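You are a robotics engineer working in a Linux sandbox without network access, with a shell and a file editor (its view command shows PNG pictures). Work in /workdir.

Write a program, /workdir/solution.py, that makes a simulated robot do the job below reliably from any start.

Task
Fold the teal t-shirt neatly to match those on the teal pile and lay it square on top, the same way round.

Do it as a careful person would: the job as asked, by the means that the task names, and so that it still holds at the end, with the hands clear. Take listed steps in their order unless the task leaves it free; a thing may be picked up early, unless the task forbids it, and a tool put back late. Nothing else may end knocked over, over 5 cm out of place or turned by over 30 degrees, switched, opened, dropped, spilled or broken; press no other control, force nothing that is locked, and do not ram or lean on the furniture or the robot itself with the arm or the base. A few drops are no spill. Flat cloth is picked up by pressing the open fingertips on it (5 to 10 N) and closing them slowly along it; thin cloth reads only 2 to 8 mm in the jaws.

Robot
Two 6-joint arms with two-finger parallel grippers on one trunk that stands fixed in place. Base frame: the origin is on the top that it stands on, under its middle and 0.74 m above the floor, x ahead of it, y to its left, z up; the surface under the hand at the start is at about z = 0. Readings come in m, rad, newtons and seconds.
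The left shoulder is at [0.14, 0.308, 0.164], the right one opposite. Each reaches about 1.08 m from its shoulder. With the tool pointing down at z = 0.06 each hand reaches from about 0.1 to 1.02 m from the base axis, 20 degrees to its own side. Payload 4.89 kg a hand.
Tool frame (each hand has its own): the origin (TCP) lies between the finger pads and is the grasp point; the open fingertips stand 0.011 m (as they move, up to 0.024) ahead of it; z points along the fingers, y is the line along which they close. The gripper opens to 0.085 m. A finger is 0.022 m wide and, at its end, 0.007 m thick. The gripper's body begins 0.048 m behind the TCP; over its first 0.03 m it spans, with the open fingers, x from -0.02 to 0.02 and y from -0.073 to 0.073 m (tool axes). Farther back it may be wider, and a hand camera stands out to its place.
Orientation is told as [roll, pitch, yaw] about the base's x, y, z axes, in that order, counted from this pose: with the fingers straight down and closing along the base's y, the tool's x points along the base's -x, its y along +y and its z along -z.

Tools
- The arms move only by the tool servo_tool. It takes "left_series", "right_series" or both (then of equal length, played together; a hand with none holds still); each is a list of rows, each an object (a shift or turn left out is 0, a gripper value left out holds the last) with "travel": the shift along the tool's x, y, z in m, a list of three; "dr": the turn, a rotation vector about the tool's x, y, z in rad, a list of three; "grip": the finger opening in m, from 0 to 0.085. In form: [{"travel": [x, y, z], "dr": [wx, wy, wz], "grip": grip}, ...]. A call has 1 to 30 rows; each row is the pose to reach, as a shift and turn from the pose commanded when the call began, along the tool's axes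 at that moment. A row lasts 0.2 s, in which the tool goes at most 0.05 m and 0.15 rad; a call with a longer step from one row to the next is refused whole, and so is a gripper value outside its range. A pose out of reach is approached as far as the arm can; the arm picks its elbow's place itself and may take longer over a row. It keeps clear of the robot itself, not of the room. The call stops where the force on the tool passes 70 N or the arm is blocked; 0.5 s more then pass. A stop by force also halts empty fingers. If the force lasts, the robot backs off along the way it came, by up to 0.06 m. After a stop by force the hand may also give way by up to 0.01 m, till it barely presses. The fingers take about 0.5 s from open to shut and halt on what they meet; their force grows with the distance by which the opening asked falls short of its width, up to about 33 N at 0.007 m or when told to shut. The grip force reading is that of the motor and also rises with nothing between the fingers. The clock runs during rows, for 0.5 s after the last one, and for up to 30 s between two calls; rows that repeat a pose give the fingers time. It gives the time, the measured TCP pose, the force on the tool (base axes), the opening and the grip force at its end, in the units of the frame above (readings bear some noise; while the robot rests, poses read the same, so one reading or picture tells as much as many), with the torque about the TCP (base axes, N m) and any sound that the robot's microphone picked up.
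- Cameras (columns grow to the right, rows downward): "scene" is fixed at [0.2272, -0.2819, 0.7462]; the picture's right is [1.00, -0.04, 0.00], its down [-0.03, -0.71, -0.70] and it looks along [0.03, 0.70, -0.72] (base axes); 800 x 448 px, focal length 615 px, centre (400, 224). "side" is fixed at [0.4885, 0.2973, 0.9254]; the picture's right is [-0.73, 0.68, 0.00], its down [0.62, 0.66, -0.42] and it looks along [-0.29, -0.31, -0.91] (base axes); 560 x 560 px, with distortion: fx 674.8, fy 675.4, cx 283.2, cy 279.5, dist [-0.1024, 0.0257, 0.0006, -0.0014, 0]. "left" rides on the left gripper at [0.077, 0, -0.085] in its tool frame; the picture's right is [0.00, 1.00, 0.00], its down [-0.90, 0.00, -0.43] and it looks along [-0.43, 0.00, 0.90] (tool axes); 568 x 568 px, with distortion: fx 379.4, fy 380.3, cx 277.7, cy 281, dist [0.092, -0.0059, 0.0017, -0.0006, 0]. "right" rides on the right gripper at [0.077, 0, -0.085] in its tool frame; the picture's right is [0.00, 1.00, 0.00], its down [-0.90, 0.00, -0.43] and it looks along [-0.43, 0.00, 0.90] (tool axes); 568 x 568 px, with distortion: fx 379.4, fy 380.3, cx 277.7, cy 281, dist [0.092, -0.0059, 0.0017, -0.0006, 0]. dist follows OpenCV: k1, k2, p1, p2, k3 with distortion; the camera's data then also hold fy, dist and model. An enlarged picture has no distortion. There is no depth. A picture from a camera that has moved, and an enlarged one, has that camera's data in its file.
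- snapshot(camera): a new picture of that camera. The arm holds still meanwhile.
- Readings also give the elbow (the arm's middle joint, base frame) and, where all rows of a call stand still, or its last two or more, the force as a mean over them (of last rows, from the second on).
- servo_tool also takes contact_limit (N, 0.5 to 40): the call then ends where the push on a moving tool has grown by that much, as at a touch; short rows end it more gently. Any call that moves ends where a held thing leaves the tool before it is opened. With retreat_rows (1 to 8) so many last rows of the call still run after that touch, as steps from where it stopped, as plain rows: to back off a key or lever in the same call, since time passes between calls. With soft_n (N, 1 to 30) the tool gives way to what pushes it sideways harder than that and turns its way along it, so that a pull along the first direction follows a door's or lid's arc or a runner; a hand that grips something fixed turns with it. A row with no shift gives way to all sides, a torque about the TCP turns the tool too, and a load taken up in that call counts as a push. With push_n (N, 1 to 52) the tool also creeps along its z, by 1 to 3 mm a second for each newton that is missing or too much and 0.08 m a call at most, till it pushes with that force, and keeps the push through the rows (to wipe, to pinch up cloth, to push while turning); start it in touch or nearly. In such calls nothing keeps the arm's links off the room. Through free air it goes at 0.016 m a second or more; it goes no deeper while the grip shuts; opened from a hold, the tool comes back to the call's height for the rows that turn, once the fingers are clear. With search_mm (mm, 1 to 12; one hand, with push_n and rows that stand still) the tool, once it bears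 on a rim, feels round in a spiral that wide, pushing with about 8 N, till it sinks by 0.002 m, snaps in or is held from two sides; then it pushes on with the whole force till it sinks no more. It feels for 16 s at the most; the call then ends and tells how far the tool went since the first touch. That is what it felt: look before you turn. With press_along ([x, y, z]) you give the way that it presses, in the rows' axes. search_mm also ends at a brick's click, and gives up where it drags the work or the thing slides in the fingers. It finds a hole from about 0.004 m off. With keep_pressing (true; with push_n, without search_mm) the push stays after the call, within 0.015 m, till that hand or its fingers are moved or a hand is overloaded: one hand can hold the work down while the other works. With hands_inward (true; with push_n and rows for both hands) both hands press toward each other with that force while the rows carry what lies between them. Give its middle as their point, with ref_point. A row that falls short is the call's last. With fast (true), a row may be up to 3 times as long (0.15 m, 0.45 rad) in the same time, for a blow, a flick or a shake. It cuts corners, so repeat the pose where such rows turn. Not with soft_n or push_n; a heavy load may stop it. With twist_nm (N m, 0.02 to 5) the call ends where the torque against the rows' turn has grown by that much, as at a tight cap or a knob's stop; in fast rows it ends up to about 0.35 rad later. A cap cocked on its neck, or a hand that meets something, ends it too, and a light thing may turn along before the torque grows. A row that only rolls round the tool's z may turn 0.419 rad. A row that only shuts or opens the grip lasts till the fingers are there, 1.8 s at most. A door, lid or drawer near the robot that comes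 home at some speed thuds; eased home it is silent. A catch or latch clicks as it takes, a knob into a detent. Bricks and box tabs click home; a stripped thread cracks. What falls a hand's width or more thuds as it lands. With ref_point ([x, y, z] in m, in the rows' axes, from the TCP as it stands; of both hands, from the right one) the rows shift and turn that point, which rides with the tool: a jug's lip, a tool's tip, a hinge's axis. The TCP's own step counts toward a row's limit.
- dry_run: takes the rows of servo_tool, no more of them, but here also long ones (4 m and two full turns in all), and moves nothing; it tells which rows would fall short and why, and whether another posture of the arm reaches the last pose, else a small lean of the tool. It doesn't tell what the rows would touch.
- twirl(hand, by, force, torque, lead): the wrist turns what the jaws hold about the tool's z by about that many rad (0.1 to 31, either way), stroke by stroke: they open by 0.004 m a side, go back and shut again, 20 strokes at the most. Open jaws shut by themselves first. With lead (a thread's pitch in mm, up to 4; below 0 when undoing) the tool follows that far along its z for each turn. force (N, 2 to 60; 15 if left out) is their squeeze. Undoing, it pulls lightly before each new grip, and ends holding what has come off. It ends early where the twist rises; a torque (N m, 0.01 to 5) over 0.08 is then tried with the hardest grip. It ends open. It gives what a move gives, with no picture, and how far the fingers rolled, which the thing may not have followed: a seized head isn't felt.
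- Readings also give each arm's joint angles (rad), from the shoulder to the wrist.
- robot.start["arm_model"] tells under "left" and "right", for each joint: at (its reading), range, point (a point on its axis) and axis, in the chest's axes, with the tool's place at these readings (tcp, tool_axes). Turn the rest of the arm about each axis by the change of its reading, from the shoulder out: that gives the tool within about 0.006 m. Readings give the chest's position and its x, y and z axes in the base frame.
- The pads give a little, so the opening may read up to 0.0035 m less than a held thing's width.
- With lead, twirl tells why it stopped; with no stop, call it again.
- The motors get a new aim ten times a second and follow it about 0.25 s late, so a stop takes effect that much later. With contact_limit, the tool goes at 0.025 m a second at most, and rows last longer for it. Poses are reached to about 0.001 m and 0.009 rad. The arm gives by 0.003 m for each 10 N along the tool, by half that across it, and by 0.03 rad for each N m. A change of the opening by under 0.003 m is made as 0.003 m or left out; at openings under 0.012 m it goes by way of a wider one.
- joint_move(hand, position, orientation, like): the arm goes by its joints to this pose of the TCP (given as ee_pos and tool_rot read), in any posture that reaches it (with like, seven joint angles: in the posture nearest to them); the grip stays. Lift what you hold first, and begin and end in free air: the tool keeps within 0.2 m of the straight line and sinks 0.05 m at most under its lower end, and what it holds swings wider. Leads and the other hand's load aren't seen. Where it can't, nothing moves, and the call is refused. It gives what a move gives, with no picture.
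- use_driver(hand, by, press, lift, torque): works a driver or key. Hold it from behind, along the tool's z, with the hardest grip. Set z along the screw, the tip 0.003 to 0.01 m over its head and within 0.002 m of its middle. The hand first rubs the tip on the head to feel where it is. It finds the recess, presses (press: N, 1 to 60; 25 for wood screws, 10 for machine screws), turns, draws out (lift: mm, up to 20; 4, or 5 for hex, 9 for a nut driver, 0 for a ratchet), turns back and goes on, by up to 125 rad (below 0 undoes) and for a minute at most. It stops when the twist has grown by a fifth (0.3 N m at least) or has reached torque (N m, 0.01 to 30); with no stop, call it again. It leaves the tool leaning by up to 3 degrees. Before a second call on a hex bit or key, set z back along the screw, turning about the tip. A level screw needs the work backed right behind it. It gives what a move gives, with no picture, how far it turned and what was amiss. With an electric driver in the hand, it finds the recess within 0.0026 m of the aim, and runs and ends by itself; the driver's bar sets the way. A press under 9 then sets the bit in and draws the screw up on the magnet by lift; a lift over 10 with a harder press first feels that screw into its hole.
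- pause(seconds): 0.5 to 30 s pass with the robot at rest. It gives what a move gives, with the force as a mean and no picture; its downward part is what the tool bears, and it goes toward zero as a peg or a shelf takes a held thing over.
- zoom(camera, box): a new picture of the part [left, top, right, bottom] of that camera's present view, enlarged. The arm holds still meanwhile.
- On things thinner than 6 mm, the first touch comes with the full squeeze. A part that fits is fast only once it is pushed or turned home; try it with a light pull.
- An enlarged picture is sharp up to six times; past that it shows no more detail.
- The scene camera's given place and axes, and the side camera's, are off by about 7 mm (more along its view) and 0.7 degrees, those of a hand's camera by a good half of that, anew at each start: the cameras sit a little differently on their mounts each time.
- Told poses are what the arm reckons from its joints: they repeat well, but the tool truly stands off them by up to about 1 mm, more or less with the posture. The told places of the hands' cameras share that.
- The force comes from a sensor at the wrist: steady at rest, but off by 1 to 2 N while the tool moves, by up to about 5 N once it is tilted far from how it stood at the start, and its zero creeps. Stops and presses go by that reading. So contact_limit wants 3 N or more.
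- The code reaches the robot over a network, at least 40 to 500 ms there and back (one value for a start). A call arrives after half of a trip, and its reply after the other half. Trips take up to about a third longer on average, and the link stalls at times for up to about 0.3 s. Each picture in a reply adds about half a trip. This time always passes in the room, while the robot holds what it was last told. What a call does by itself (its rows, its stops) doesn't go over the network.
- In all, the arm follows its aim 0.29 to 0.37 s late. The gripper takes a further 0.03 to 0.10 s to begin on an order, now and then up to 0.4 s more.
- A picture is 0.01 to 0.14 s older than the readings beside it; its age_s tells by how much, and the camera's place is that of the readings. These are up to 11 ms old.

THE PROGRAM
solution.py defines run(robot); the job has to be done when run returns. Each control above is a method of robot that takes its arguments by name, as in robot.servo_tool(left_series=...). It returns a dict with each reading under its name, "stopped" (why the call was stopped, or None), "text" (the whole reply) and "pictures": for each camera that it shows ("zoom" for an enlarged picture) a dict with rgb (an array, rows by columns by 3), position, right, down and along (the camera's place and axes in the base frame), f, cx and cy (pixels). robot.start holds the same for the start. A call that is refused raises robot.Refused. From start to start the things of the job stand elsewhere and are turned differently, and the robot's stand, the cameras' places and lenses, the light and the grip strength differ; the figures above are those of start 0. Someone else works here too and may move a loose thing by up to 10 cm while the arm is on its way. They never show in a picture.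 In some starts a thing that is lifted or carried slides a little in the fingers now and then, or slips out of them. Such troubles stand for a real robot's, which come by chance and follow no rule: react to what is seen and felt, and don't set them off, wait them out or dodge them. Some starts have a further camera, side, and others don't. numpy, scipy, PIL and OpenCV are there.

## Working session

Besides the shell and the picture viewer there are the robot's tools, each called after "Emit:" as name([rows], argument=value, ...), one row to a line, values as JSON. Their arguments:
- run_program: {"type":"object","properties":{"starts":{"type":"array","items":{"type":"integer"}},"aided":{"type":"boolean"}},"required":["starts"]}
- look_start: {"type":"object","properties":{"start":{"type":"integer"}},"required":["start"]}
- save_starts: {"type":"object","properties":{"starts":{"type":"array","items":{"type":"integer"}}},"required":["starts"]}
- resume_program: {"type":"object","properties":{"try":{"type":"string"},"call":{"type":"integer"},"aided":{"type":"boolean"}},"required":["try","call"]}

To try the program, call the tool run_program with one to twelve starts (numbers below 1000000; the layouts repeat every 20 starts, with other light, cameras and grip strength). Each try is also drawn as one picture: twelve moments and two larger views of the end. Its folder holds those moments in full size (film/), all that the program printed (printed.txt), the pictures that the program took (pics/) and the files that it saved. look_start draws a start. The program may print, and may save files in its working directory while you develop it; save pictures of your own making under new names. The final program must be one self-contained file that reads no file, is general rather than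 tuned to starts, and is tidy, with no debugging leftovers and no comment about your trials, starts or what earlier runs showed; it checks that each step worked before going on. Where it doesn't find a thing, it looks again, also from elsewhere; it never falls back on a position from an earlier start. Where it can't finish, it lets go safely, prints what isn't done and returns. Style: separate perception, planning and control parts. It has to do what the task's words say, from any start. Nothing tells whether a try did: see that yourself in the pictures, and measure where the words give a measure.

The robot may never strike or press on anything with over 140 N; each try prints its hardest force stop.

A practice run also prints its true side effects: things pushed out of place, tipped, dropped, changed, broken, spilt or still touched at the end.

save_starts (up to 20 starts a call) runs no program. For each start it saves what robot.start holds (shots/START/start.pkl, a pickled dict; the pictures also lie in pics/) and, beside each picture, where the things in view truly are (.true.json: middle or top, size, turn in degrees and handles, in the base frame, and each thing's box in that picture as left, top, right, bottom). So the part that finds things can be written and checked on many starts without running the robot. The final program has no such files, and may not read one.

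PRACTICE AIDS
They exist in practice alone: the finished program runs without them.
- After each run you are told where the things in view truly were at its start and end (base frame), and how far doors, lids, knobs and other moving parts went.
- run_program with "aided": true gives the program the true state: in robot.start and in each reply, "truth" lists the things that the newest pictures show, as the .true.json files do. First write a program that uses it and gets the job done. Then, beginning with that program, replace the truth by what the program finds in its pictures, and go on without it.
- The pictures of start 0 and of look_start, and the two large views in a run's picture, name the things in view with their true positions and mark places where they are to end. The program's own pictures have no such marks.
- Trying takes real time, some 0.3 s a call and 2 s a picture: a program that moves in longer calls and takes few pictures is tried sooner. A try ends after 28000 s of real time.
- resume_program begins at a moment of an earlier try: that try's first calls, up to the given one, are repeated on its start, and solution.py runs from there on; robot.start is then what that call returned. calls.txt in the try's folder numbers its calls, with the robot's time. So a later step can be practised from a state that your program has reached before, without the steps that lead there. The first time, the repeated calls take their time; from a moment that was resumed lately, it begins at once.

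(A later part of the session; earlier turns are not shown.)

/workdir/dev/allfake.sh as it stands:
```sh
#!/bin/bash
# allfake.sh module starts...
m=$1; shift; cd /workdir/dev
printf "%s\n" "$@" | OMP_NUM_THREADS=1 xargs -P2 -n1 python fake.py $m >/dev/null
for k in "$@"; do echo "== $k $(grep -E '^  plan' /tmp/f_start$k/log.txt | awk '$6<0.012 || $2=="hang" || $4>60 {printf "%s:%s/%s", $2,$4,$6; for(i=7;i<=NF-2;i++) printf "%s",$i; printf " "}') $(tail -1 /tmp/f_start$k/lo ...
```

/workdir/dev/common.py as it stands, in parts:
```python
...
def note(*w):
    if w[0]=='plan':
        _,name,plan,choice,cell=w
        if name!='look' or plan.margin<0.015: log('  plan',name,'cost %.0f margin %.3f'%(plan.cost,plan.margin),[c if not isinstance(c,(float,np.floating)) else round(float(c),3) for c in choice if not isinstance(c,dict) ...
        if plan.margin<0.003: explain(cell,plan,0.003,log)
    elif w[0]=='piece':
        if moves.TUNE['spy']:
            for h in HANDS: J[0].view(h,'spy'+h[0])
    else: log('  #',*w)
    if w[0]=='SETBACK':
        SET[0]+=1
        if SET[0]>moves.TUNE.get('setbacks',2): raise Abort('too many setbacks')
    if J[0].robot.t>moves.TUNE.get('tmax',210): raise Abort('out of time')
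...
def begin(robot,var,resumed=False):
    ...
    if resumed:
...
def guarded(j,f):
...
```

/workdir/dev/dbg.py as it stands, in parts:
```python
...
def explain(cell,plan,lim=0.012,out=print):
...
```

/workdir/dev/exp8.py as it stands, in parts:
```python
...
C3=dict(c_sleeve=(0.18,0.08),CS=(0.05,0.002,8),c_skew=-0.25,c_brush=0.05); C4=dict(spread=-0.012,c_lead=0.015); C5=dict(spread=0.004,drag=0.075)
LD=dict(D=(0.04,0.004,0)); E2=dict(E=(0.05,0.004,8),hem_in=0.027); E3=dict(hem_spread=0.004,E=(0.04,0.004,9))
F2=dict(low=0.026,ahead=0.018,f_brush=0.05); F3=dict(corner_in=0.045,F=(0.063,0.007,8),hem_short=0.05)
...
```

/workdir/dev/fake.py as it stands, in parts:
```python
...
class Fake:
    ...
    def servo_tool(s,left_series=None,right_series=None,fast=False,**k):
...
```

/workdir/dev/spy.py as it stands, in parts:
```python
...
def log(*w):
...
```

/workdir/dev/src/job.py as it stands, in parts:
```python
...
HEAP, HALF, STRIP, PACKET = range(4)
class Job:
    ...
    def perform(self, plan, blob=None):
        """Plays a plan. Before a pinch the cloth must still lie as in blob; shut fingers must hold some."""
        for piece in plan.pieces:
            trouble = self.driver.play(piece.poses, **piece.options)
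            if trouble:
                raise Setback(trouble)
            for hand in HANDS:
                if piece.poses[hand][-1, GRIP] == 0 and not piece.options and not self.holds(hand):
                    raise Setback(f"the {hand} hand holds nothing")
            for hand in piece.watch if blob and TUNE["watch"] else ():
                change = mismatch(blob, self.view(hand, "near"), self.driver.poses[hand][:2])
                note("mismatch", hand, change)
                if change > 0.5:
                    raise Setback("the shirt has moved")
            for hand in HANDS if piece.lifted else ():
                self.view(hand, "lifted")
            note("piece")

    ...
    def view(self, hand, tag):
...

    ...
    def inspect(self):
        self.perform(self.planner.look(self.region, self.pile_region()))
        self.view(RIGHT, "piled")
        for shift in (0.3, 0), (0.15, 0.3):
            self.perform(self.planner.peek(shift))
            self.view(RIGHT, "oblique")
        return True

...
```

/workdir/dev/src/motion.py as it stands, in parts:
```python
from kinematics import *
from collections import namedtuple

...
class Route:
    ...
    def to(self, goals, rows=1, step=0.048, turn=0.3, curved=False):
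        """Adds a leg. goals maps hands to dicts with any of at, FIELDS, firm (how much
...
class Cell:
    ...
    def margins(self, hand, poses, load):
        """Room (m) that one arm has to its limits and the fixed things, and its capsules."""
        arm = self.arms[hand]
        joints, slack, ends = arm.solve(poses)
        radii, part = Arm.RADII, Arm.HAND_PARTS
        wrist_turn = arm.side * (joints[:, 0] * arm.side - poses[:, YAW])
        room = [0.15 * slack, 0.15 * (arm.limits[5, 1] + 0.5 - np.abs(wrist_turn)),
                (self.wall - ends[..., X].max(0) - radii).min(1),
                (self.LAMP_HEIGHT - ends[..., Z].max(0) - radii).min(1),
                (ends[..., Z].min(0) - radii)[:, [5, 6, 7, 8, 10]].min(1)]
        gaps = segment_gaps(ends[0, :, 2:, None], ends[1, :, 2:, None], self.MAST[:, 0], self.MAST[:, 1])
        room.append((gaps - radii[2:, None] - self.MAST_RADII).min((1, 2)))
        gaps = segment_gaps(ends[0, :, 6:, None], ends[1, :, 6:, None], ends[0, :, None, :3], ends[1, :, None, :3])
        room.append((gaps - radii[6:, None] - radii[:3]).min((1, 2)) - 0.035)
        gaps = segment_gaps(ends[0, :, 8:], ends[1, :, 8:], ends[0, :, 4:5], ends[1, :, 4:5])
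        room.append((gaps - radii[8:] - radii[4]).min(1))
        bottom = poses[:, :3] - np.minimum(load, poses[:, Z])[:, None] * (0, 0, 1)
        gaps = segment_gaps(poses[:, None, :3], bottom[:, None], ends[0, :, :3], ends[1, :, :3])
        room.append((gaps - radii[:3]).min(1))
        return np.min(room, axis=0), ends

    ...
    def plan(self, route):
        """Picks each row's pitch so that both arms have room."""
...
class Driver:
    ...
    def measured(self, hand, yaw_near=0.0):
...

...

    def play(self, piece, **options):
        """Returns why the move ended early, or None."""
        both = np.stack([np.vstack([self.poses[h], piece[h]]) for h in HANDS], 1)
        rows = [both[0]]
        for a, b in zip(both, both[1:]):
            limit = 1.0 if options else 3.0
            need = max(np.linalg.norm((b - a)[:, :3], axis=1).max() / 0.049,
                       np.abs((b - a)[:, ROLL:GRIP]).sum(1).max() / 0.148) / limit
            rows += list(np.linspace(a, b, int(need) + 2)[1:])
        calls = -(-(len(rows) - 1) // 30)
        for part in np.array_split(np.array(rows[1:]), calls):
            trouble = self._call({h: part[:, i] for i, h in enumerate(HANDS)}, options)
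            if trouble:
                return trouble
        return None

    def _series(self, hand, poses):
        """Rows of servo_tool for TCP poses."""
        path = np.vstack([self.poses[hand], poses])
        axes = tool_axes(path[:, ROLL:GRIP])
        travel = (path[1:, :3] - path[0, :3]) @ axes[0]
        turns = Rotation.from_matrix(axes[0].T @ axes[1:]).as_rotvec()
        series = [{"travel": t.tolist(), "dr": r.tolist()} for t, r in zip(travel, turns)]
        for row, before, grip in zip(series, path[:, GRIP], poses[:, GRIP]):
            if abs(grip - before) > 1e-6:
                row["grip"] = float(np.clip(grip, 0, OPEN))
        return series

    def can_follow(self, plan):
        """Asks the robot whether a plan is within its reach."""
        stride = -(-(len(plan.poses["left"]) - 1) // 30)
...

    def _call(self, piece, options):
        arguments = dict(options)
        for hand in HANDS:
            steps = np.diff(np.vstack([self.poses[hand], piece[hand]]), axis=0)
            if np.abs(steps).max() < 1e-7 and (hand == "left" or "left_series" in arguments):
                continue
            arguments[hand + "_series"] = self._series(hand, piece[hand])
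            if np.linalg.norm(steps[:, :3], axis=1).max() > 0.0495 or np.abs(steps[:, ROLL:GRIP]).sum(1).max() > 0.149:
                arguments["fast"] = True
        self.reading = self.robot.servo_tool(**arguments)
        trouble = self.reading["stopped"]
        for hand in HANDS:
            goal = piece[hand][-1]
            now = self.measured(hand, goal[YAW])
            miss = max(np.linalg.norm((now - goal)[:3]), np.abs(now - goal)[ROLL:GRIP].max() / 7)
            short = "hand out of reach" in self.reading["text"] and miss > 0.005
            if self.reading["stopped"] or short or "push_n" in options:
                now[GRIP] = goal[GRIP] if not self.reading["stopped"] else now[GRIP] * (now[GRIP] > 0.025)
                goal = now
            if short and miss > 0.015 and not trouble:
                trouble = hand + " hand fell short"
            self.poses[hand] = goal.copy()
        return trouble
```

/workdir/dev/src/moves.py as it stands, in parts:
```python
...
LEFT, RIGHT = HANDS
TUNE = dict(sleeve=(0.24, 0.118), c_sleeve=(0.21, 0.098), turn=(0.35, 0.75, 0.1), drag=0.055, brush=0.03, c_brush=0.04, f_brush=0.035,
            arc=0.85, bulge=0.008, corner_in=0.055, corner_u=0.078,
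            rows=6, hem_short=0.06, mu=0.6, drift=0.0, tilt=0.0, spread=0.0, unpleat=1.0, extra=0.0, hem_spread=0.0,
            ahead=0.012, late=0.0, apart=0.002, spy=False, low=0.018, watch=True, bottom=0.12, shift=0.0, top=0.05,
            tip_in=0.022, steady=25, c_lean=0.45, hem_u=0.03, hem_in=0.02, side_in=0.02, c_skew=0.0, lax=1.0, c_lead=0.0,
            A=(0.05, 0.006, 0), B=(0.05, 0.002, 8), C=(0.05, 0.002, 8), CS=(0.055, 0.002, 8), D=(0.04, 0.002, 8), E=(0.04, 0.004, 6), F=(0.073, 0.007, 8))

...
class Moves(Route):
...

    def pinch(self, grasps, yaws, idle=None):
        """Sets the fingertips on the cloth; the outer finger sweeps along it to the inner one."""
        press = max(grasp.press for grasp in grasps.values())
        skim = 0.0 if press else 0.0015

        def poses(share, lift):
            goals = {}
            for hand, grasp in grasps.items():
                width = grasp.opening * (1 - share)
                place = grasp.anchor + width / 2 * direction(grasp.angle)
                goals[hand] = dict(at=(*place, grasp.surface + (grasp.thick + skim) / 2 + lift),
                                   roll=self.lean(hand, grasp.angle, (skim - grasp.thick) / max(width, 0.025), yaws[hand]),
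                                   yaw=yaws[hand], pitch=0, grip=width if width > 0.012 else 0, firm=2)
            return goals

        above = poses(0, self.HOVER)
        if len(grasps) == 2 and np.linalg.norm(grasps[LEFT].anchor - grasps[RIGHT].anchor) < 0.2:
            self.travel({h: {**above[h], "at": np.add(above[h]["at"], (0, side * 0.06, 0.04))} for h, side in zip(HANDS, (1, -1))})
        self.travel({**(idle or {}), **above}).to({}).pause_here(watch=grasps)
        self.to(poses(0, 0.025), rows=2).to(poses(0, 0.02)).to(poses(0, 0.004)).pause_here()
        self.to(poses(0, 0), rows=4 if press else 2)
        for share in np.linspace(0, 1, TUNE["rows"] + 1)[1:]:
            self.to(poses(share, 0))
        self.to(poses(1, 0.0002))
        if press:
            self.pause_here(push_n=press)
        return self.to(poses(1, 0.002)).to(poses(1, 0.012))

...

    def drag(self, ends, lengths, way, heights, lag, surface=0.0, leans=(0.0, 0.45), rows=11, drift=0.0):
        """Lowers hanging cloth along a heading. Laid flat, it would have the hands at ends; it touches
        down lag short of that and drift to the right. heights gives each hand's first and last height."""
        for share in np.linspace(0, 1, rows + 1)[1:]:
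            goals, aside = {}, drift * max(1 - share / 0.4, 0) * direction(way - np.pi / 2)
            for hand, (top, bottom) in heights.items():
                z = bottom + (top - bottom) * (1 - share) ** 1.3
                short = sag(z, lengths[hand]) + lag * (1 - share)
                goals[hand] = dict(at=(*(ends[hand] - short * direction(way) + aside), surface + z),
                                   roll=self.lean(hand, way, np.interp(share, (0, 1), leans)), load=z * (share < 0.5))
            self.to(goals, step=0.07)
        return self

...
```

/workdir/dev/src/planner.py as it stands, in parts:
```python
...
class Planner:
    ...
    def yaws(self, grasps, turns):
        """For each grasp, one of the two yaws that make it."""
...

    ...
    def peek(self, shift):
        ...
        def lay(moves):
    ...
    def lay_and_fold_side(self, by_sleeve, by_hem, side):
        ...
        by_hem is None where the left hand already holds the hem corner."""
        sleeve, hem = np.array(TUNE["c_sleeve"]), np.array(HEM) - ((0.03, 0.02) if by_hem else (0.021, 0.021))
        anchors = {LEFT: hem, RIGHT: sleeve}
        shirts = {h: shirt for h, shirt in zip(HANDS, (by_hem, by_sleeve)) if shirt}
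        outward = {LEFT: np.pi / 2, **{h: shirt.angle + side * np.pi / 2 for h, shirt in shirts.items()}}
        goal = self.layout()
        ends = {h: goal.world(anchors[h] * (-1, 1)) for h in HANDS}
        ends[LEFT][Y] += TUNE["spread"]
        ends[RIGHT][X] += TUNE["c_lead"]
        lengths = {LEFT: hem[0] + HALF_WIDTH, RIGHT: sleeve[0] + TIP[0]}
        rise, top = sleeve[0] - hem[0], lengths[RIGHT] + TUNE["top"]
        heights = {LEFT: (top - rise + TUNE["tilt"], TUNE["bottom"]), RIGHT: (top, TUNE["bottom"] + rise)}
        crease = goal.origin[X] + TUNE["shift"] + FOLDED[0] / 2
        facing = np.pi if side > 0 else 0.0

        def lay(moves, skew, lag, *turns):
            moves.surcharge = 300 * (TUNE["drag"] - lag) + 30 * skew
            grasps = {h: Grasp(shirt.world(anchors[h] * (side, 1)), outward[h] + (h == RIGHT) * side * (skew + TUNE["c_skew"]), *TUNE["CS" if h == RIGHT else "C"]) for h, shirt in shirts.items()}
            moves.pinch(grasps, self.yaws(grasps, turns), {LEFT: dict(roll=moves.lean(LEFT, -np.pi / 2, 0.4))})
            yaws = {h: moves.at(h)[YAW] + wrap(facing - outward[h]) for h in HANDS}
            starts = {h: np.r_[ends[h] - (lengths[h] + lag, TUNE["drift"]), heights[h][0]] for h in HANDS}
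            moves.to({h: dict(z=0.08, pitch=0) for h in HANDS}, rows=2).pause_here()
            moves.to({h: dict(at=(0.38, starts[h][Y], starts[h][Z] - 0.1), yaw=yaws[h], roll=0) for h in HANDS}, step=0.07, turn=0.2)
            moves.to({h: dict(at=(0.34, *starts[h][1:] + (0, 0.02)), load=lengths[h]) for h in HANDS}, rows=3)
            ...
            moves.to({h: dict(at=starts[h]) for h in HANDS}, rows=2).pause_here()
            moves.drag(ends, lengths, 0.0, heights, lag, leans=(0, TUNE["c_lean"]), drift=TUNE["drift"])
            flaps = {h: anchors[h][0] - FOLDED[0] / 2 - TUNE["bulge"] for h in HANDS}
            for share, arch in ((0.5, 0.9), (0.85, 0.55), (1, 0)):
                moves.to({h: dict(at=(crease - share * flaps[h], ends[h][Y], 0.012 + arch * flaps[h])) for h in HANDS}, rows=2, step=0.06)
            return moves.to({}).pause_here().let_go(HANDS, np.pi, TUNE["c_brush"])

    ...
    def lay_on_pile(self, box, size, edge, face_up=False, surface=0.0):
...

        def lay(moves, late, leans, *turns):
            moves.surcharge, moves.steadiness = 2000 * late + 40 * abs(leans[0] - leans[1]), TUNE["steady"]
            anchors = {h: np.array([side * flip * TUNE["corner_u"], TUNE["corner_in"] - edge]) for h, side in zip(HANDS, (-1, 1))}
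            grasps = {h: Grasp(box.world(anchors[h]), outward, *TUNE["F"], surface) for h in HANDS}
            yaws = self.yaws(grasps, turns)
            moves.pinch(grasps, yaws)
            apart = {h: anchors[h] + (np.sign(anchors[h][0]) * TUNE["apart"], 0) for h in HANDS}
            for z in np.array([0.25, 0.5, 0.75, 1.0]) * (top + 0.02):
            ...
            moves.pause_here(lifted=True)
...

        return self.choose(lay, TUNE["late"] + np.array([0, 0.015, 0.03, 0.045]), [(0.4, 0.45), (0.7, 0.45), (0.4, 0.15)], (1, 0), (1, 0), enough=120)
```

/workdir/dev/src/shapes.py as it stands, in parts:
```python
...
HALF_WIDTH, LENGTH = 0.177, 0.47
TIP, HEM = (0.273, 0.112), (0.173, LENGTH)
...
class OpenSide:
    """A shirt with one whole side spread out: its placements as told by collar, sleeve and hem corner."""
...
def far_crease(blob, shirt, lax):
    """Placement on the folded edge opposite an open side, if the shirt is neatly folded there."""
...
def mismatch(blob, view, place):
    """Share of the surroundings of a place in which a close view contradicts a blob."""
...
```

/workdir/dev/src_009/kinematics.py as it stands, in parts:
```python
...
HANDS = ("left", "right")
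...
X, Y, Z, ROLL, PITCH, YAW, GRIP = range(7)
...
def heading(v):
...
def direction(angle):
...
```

View /workdir/dev/v.png

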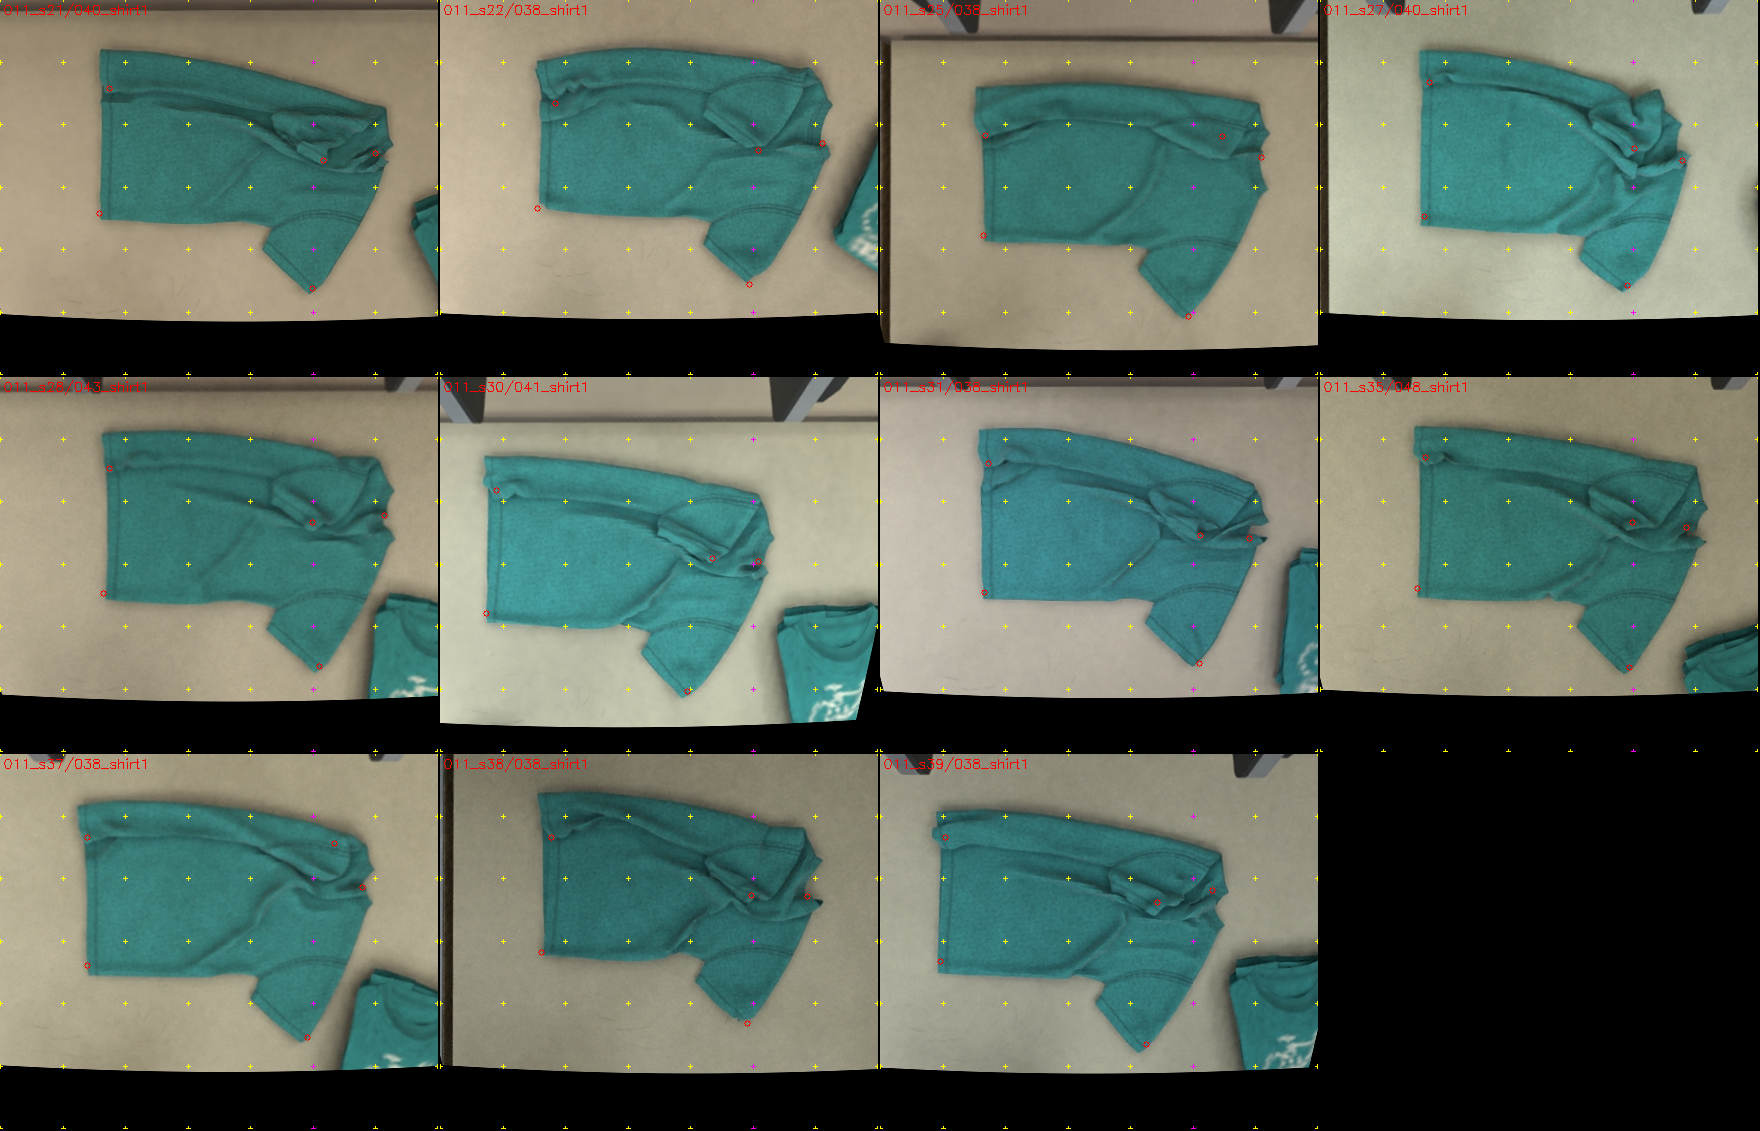

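```bash
cd /workdir; cp -r dev/src dev/src_011; python - <<'EOF'
import re
def sub(f,a,b,n=1):
    s=open(f).read(); assert s.count(a)>=1,(f,a); open(f,'w').write(s.replace(a,b) if n==0 else s.replace(a,b,n))
# ---- driver: go on after a row that falls short
f='dev/src/motion.py'; s=open(f).read()
a=s.index('    def play(self, piece'); b=s.index('    def _series(')
s=s[:a]+'''    def play(self, piece, **options):
        """Returns why the move ended early, or None. A few rows on the way may fall short."""
        goals, shortfalls = np.stack([piece[h] for h in HANDS], 1), 0
        while len(goals):
            rows, owners = self._steps(goals, 1.0 if options else 3.0)
            count = -(-len(rows) // -(-len(rows) // 30))
            short = self._call(dict(zip(HANDS, rows[:count].swapaxes(0, 1))), options)
            if self.reading["stopped"]:
                return self.reading["stopped"]
            goals = goals[owners[short - 1] + 1:] if short else goals[owners[count]:] if count < len(rows) else ()
            shortfalls += bool(short)
            if short and (shortfalls > 3 or not len(goals)) and self._miss(rows[short - 1]) > 0.015:
                return "a hand fell short"
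        return None

    def _steps(self, goals, stretch):
        """Rows that are short enough for servo_tool, and the goal that each leads to."""
        rows, owners = [np.array([self.poses[h] for h in HANDS])], []
        for index, goal in enumerate(goals):
            change = goal - rows[-1]
            need = max(np.linalg.norm(change[:, :3], axis=1).max() / 0.049, np.abs(change[:, ROLL:GRIP]).sum(1).max() / 0.148)
            rows += list(np.linspace(rows[-1], goal, int(need / stretch) + 2)[1:])
            owners += [index] * (int(need / stretch) + 1)
        return np.array(rows[1:]), owners

    def _miss(self, goals):
        misses = np.array([self.measured(h, goal[YAW]) - goal for h, goal in zip(HANDS, goals)])
        return max(np.linalg.norm(misses[:, :3], axis=1).max(), np.abs(misses[:, ROLL:GRIP]).max() / 7)

'''+s[b:]
a=s.index('    def _call(')
s=s[:a]+'''    def _call(self, piece, options):
        """One call of servo_tool; returns the number of the row that fell short, or 0."""
        arguments = dict(options)
        for hand in HANDS:
            steps = np.diff(np.vstack([self.poses[hand], piece[hand]]), axis=0)
            if np.abs(steps).max() < 1e-7 and (hand == "left" or "left_series" in arguments):
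                continue
            arguments[hand + "_series"] = self._series(hand, piece[hand])
            if np.linalg.norm(steps[:, :3], axis=1).max() > 0.0495 or np.abs(steps[:, ROLL:GRIP]).sum(1).max() > 0.149:
                arguments["fast"] = True
        self.reading = self.robot.servo_tool(**arguments)
        short = re.search(r"hand out of reach.*?rows? (\\d+)", self.reading["text"])
        short = int(short[1]) if short and self._miss([piece[h][-1] for h in HANDS]) > 0.005 else 0
        for hand in HANDS:
            goal = piece[hand][short - 1].copy()
            now = self.measured(hand, goal[YAW])
            if self.reading["stopped"] or short or "push_n" in options:
                goal[:GRIP] = now[:GRIP]
            if self.reading["stopped"]:
                goal[GRIP] = now[GRIP] * (now[GRIP] > 0.025)
            self.poses[hand] = goal
        return short
'''
s=s.replace('from collections import namedtuple','import re\nfrom collections import namedtuple')
open(f,'w').write(s)
# ---- pinch with pitch wishes
f='dev/src/moves.py'
sub(f,'def pinch(self, grasps, yaws, idle=None):','def pinch(self, grasps, yaws, idle=None, pitches=None):')
sub(f,'yaw=yaws[hand], pitch=0, grip','yaw=yaws[hand], pitch=pitches[hand] if pitches else 0, grip')
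sub(f,'rows=11, drift=0.0):','rows=11, drift=0.0, slack=0.0):')
sub(f,'goals[hand] = dict(at=(*(ends[hand] - short * direction(way) + aside), surface + z),',
 'closer = slack * (hand == LEFT) * min(2 - 2 * share, 1) * direction(way - np.pi / 2)\n                goals[hand] = dict(at=(*(ends[hand] - short * direction(way) + aside + closer), surface + z),')
sub(f,'c_sleeve=(0.21, 0.098)','c_sleeve=(0.225, 0.108), slack=0.0, keep=0.0, lead=0.0, tilts=(0.2, 0.4, 0.6)')
sub(f,'spread=0.0, unpleat','spread=-0.01, unpleat')
sub(f,'hem_spread=0.0,','hem_spread=0.004,')
sub(f,'CS=(0.055, 0.002, 8)','CS=(0.05, 0.002, 8)')
sub(f,'E=(0.04, 0.004, 6)','E=(0.04, 0.004, 9)')
sub(f,'ahead=0.012, late','ahead=0.015, late')
sub(f,'low=0.018','low=0.022')
f='dev/src/planner.py'
sub(f,'''        ends[RIGHT][X] += TUNE["c_lead"]
        lengths = {LEFT: hem[0] + HALF_WIDTH, RIGHT: sleeve[0] + TIP[0]}
        rise, top = sleeve[0] - hem[0], lengths[RIGHT] + TUNE["top"]''','''        ends[RIGHT][X] += TUNE["c_lead"] + TUNE["lead"]
        lengths = {LEFT: hem[0] + HALF_WIDTH, RIGHT: sleeve[0] + TIP[0] + TUNE["lead"]}
        rise, top = sleeve[0] - hem[0] + TUNE["lead"], lengths[RIGHT] + TUNE["top"]''')
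sub(f,'(lengths[h] + lag, TUNE["drift"]), heights','(lengths[h] + lag, TUNE["drift"] + TUNE["slack"] * (h == LEFT)), heights')
sub(f,'drift=TUNE["drift"])','drift=TUNE["drift"], slack=TUNE["slack"])')
sub(f,'dict(at=(crease - share * flaps[h], ends[h][Y]','dict(at=(crease - share * flaps[h] + TUNE["keep"] * (h == RIGHT), ends[h][Y]')
sub(f,'''        def lay(moves, late, leans, *turns):
            moves.surcharge, moves.steadiness = 2000 * late + 40 * abs(leans[0] - leans[1]), TUNE["steady"]''','''        def lay(moves, late, leans, turn_right, tilt):
            moves.surcharge = 4000 * late + 40 * abs(leans[0] - leans[1]) + 30 * tilt + 30 * (1 - turn_right)
            moves.steadiness = TUNE["steady"]''')
sub(f,'''            yaws = self.yaws(grasps, turns)
            moves.pinch(grasps, yaws)
''','''            yaws = self.yaws(grasps, (1, turn_right))
            across = heading(grasps[RIGHT].anchor - grasps[LEFT].anchor)
            moves.pinch(grasps, yaws, pitches={h: (0.4 * (h == RIGHT) - tilt) * np.cos(across - yaws[h]) for h in HANDS})
''')
sub(f,'TUNE["late"] + np.array([0, 0.015, 0.03, 0.045]), [(0.4, 0.45), (0.7, 0.45), (0.4, 0.15)], (1, 0), (1, 0), enough=120)',
      'TUNE["late"] + np.array([0, 0.012, 0.025]), [(0.4, 0.45), (0.6, 0.45), (0.4, 0.15)], (1, 0), TUNE["tilts"], enough=70)')
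f='dev/src/job.py'
sub(f,'''                change = mismatch(blob, self.view(hand, "near"), self.driver.poses[hand][:2])''','''                if abs(self.driver.poses[hand][PITCH]) > 0.75:
                    continue
                change = mismatch(blob, self.view(hand, "near"), self.driver.poses[hand][:2])''')
sub(f,'''        for shift in (0.3, 0), (0.15, 0.3):
            self.perform(self.planner.peek(shift))
            self.view(RIGHT, "oblique")
''','')
EOF
cat > dev/exp9.py <<'EOF'
from common import *
def run(robot):
    j,s=begin(robot,lambda k:{'setbacks':0,'tmax':300,'lax':2.0})
    guarded(j,j.work)
EOF
dev/allfake.sh exp9 $(seq 0 19) 2>&1 | cut -c1-230; grep -h "plan lay" /tmp/f_start*/log.txt | grep "(0" | cut -c1-80
```

```text
numpy/_core/fromnumeric.py:3860: RuntimeWarning: Mean of empty slice.
  return _methods._mean(a, axis=axis, dtype=dtype,
numpy/_core/_methods.py:144: RuntimeWarning: invalid value encountered in scalar divide
  ret = ret.dtype.type(ret / rcount)
== 0 hang:38/0.023[0.2,1.917] lay:63/0.018[0.0,(0.4,0.45),1,0.2]  DONE True
== 1 hang:33/0.014[0.2,1.393] lay:58/0.009[0.0,(0.4,0.45),1,0.4]  DONE True
== 2 hang:30/0.029[0.2,1.52]  DONE True
== 3 hang:86/0.013[0.28,1.153] fold:97/0.010[0.8,0.45,-1,0,0] lay:62/0.018[0.0,(0.4,0.45),1,0.2]  DONE True
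== 4 hang:29/0.042[0.2,1.084]  DONE True
== 5 hang:29/0.022[0.28,1.313] fold:89/0.014[0.8,0.45,-1,0,0] lay:75/0.015[0.0,(0.4,0.45),1,0.6]  DONE True
== 6 hang:38/0.025[0.2,2.0]  DONE True
== 7 hang:30/0.042[0.2,1.296] lay:68/0.004[0.0,(0.4,0.45),1,0.4]  DONE True
== 8 hang:47/0.018[0.2,2.023] lay:67/0.018[0.0,(0.4,0.45),1,0.2]  DONE True
== 9 hang:30/0.023[0.2,1.418] lay:47/0.010[0.0,(0.4,0.45),1,0.4]  DONE True
== 10 hang:35/0.022[0.28,1.744] fold:180/0.005[0.8,0.45,-1,0,0] lay:63/0.018[0.0,(0.4,0.45),1,0.2]  DONE True
== 11 hang:33/0.027[0.2,2.07] lay:62/0.018[0.0,(0.4,0.45),1,0.2]  DONE True
== 12 hang:27/0.023[0.28,1.119] fold:91/0.016[0.8,0.45,-1,0,0]  DONE True
== 13 hang:31/0.026[0.2,1.723] lay:68/0.013[0.0,(0.4,0.45),1,0.2]  DONE True
== 14 hang:29/0.032[0.2,1.65] lay:69/0.012[0.0,(0.4,0.45),1,0.2]  DONE True
== 15 hang:31/0.024[0.28,-1.249]  DONE True
== 16 hang:56/0.009[0.28,1.218] fold:91/0.013[0.8,0.45,-1,0,0] lay:59/0.011[0.0,(0.4,0.45),1,0.4]  DONE True
== 17 hang:34/0.022[0.2,1.338]  DONE True
== 18 hang:28/0.042[0.2,1.52]  DONE True
== 19 hang:28/0.024[0.2,1.153]  DONE True
  plan lay cost 63 margin 0.018 [0.0, (0.4, 0.45), 1, 0.2] cpu 13.1
  plan lay cost 58 margin 0.009 [0.0, (0.4, 0.45), 1, 0.4] cpu 13.4
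  plan lay cost 63 margin 0.018 [0.0, (0.4, 0.45), 1, 0.2] cpu 15.3
  plan lay cost 62 margin 0.018 [0.0, (0.4, 0.45), 1, 0.2] cpu 13.2
  plan lay cost 46 margin 0.025 [0.0, (0.4, 0.15), 1, 0.4] cpu 18.2
  plan lay cost 68 margin 0.013 [0.0, (0.4, 0.45), 1, 0.2] cpu 13.2
  plan lay cost 69 margin 0.012 [0.0, (0.4, 0.45), 1, 0.2] cpu 8.6
  plan lay cost 59 margin 0.012 [0.0, (0.4, 0.45), 1, 0.2] cpu 9.7
  plan lay cost 59 margin 0.011 [0.0, (0.4, 0.45), 1, 0.4] cpu 16.5
  plan lay cost 35 margin 0.016 [0.0, (0.4, 0.45), 1, 0.2] cpu 9.9
  plan lay cost 30 margin 0.024 [0.0, (0.4, 0.45), 1, 0.2] cpu 8.7
  plan lay cost 30 margin 0.022 [0.0, (0.4, 0.45), 1, 0.2] cpu 13.3
  plan lay cost 30 margin 0.024 [0.0, (0.4, 0.45), 1, 0.2] cpu 8.5
  plan lay cost 62 margin 0.018 [0.0, (0.4, 0.45), 1, 0.2] cpu 15.8
  plan lay cost 31 margin 0.022 [0.0, (0.4, 0.45), 1, 0.2] cpu 8.4
  plan lay cost 75 margin 0.015 [0.0, (0.4, 0.45), 1, 0.6] cpu 23.8
  plan lay cost 31 margin 0.020 [0.0, (0.4, 0.45), 1, 0.2] cpu 13.2
  plan lay cost 68 margin 0.004 [0.0, (0.4, 0.45), 1, 0.4] cpu 8.9
  plan lay cost 67 margin 0.018 [0.0, (0.4, 0.45), 1, 0.2] cpu 13.5
  plan lay cost 47 margin 0.010 [0.0, (0.4, 0.45), 1, 0.4] cpu 8.6
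```

```bash
cd /workdir; sed -i 's/TUNE\["tilts"\], enough=70)/TUNE["tilts"], enough=33)/' dev/src/planner.py; python - <<'EOF'
s=open('/workdir/dev/common.py').read()
s=s.replace("        if plan.margin<0.003: explain","""        if name=='lay' and len(choice)==4 and isinstance(choice[1],tuple):
            log('   pitches',*[h[0]+str([round(float(p),1) for p,_ in __import__('itertools').groupby(plan.poses[h][plan.poses[h][:,GRIP]<0.074][6:,PITCH].round(1))]).replace(' ','') for h in HANDS])
            if moves.TUNE.get('why'): explain(cell,plan,0.02,log)
        if plan.margin<0.003: explain""")
open('/workdir/dev/common.py','w').write(s)
EOF
sed -i "s/'lax':2.0}/'lax':2.0,'why':1}/" dev/exp9.py;  dev/allfake.sh exp9 0 1 3 5 7 8 9 12 13 14 15 16 >/dev/null 2>&1;  for k in 0 1 3 5 7 8 9 12 13 14 15 16; do echo == $k; grep -A8 "plan lay.*(0" /tmp/f_start$k/log.txt | grep -v '^\[' | cut -c1-170; done
```

```text
== 0
  plan lay cost 39 margin 0.023 [0.0, (0.4, 0.45), 1, 0.4] cpu 21.0
   pitches l[-0.5] r[-0.1]
== 1
  plan lay cost 51 margin 0.017 [0.0, (0.6, 0.45), 1, 0.6] cpu 21.5
   pitches l[-0.6] r[-0.1]
      why left 44-45/63 [0.17, -0.22, 0.25, -0.6, -0.6, -1.22, 0.0] room 0.073 slack 0.49 wall 0.305 between 0.017 (9,1) [0.92, 0.2, 1.93, 2.51, 0.83, -0.33]
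== 3
  plan lay cost 38 margin 0.030 [0.0, (0.4, 0.45), 1, 0.4] cpu 24.5
   pitches l[-0.5] r[-0.1]
== 5
  plan lay cost 75 margin 0.015 [0.0, (0.4, 0.45), 1, 0.6] cpu 24.5
   pitches l[-0.6] r[-0.1,-0.2,-0.3,-0.4,-0.5,-0.4,-0.3]
      why left 44-45/63 [0.22, -0.31, 0.25, -0.4, -0.6, -1.64, 0.0] room 0.079 slack 0.53 wall 0.201 between 0.015 (9,1) [0.97, 0.44, 1.48, 2.13, 0.89, -0.73]
== 7
  plan lay cost 54 margin 0.015 [0.0, (0.6, 0.45), 1, 0.6] cpu 16.4
   pitches l[-0.6] r[-0.1]
      why left 44-45/63 [0.2, -0.27, 0.25, -0.6, -0.6, -1.26, 0.0] room 0.072 slack 0.48 wall 0.323 between 0.015 (9,1) [0.92, 0.32, 1.75, 2.43, 0.81, -0.38]
== 8
  plan lay cost 40 margin 0.019 [0.0, (0.4, 0.45), 1, 0.4] cpu 21.3
   pitches l[-0.5] r[-0.1]
      why right 50-50/67 [0.13, -0.24, 0.23, -0.41, -0.1, -1.75, 0.0] room 0.019 slack 0.38 wall 0.401 between 0.032 (10,10) [0.25, -0.7, 2.27, 1.17, 1.49, 2.0]
== 9
  plan lay cost 42 margin 0.023 [0.0, (0.6, 0.45), 1, 0.4] cpu 16.8
   pitches l[-0.5] r[-0.1]
== 12
  plan lay cost 46 margin 0.025 [0.0, (0.4, 0.15), 1, 0.4] cpu 23.7
   pitches l[-0.5] r[-0.1]
== 13
  plan lay cost 39 margin 0.022 [0.0, (0.4, 0.45), 1, 0.4] cpu 21.3
   pitches l[-0.5] r[-0.1]
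== 14
  plan lay cost 42 margin 0.023 [0.0, (0.6, 0.45), 1, 0.4] cpu 16.7
   pitches l[-0.5] r[-0.1]
== 15
  plan lay cost 46 margin 0.012 [0.0, (0.4, 0.45), 1, 0.4] cpu 17.9
   pitches l[-0.5] r[-0.1]
      why left 2-2/63 [0.47, -0.03, 0.23, 0.07, -0.2, 0.0, 0.08] room 0.110 slack 0.73 wall 0.217 between 0.020 (8,8) [0.68, 0.24, 1.65, 2.0, 1.75, 0.67]
      why right 2-2/63 [0.51, -0.16, 0.23, 0.07, 0.2, 0.09, 0.08] room 0.112 slack 0.75 wall 0.122 between 0.020 (8,8) [0.22, 0.16, 1.66, 1.63, 1.47, 0.13]
      why right 44-46/63 [0.13, -0.31, 0.25, -0.4, -0.1, -1.19, 0.0] room 0.012 slack 0.24 wall 0.480 between 0.032 (10,10) [0.2, -0.8, 2.24, 1.06, 1.73, 1.44]
== 16
  plan lay cost 51 margin 0.020 [0.0, (0.6, 0.45), 1, 0.6] cpu 24.9
   pitches l[-0.6] r[-0.1,-0.2]
      why left 44-45/63 [0.16, -0.23, 0.25, -0.6, -0.6, -1.12, 0.0] room 0.079 slack 0.53 wall 0.274 between 0.020 (9,1) [0.96, 0.21, 1.94, 2.65, 0.89, -0.16]
```

```bash
cd /workdir; sed -i 's/radii\[:3\]).min((1, 2)) - 0.035)/radii[:3]).min((1, 2)) - 0.04)/' dev/src/motion.py; cat > dev/exp9.py <<'EOF'
from common import *
STARTS=[115,105,107,108,112,103,110,101,102,116,109,100]
rng=np.random.default_rng(3)
LEV=dict(slack=(0,0.02,0.04),spread=(-0.005,-0.015,-0.028),lead=(0,0.02,0.04),drift=(0,0,0.035),tilt=(-0.03,0,0.03),keep=(0,0.02))
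best=None
for _ in range(3000):
    M=np.array([rng.permutation(np.resize(v,36)) for v in LEV.values()]); c=np.abs(np.corrcoef(M)-np.eye(len(M))).max()
    if best is None or c<best[0]: best=c,M
M=best[1]
def variant(k,i):
    n=[s%20 for s in STARTS].index(k%20) if k%20 in [s%20 for s in STARTS] else 0
    return {a:float(M[j,n*3+i]) for j,a in enumerate(LEV)}
def run(robot):
    j,s=begin(robot,lambda k:{'setbacks':1,'tmax':270,'lax':2.0})
    n=[0]; first=j.fold_first_side; adv=j.advance
    def fold(*a):
        v=variant(s.k,min(n[0],2)); moves.TUNE.update(v); log('VARIANT',n[0],v); n[0]+=1; first(*a)
    def advance(blob):
        if j.stage==HALF and n[0]<3:
            shirt=OpenSide(blob,1); note('side',shirt.found,np.array([shirt.whole.score,shirt.collar.score,shirt.sleeve.score,shirt.hem.score,shirt.span]))
            far_crease(blob,shirt,1)
            if shirt.found:
                fold(blob,shirt.sleeve,shirt.hem,1); return False
        return adv(blob)
    j.fold_first_side=fold; j.advance=advance
    guarded(j,j.work)
EOF
echo 'from exp9 import run' > /tmp/x; cat solution.py; sed -i 's/exp8/exp9/' solution.py; WHY=2 dev/allfake.sh exp9 15 5 3 10 2>&1 | cut -c1-250; grep VARIANT /tmp/f_start15/log.txt
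```

```text
import sys
sys.path.insert(0,'/workdir/dev')
from exp8 import run
== 15 hang:31/0.024[0.28,-1.249]  DONE True
== 5 hang:29/0.022[0.28,1.313] lay:36/0.010[0,0.055,0] fold:89/0.014[0.8,0.45,-1,0,0] lay:75/0.015[0.0,(0.4,0.45),1,0.6]  DONE True
== 3 hang:86/0.013[0.28,1.153] fold:97/0.010[0.8,0.45,-1,0,0]  DONE True
== 10 hang:35/0.022[0.28,1.744] lay:50/0.010[0,0.055,0] fold:58/0.009[0.25,1,0] fold:180/0.005[0.8,0.45,-1,0,0]  DONE True
VARIANT 0 {'slack': 0.0, 'spread': -0.028, 'lead': 0.04, 'drift': 0.0, 'tilt': -0.03, 'keep': 0.02}
VARIANT 1 {'slack': 0.0, 'spread': -0.015, 'lead': 0.0, 'drift': 0.035, 'tilt': -0.03, 'keep': 0.02}
VARIANT 2 {'slack': 0.04, 'spread': -0.005, 'lead': 0.02, 'drift': 0.0, 'tilt': -0.03, 'keep': 0.02}
```

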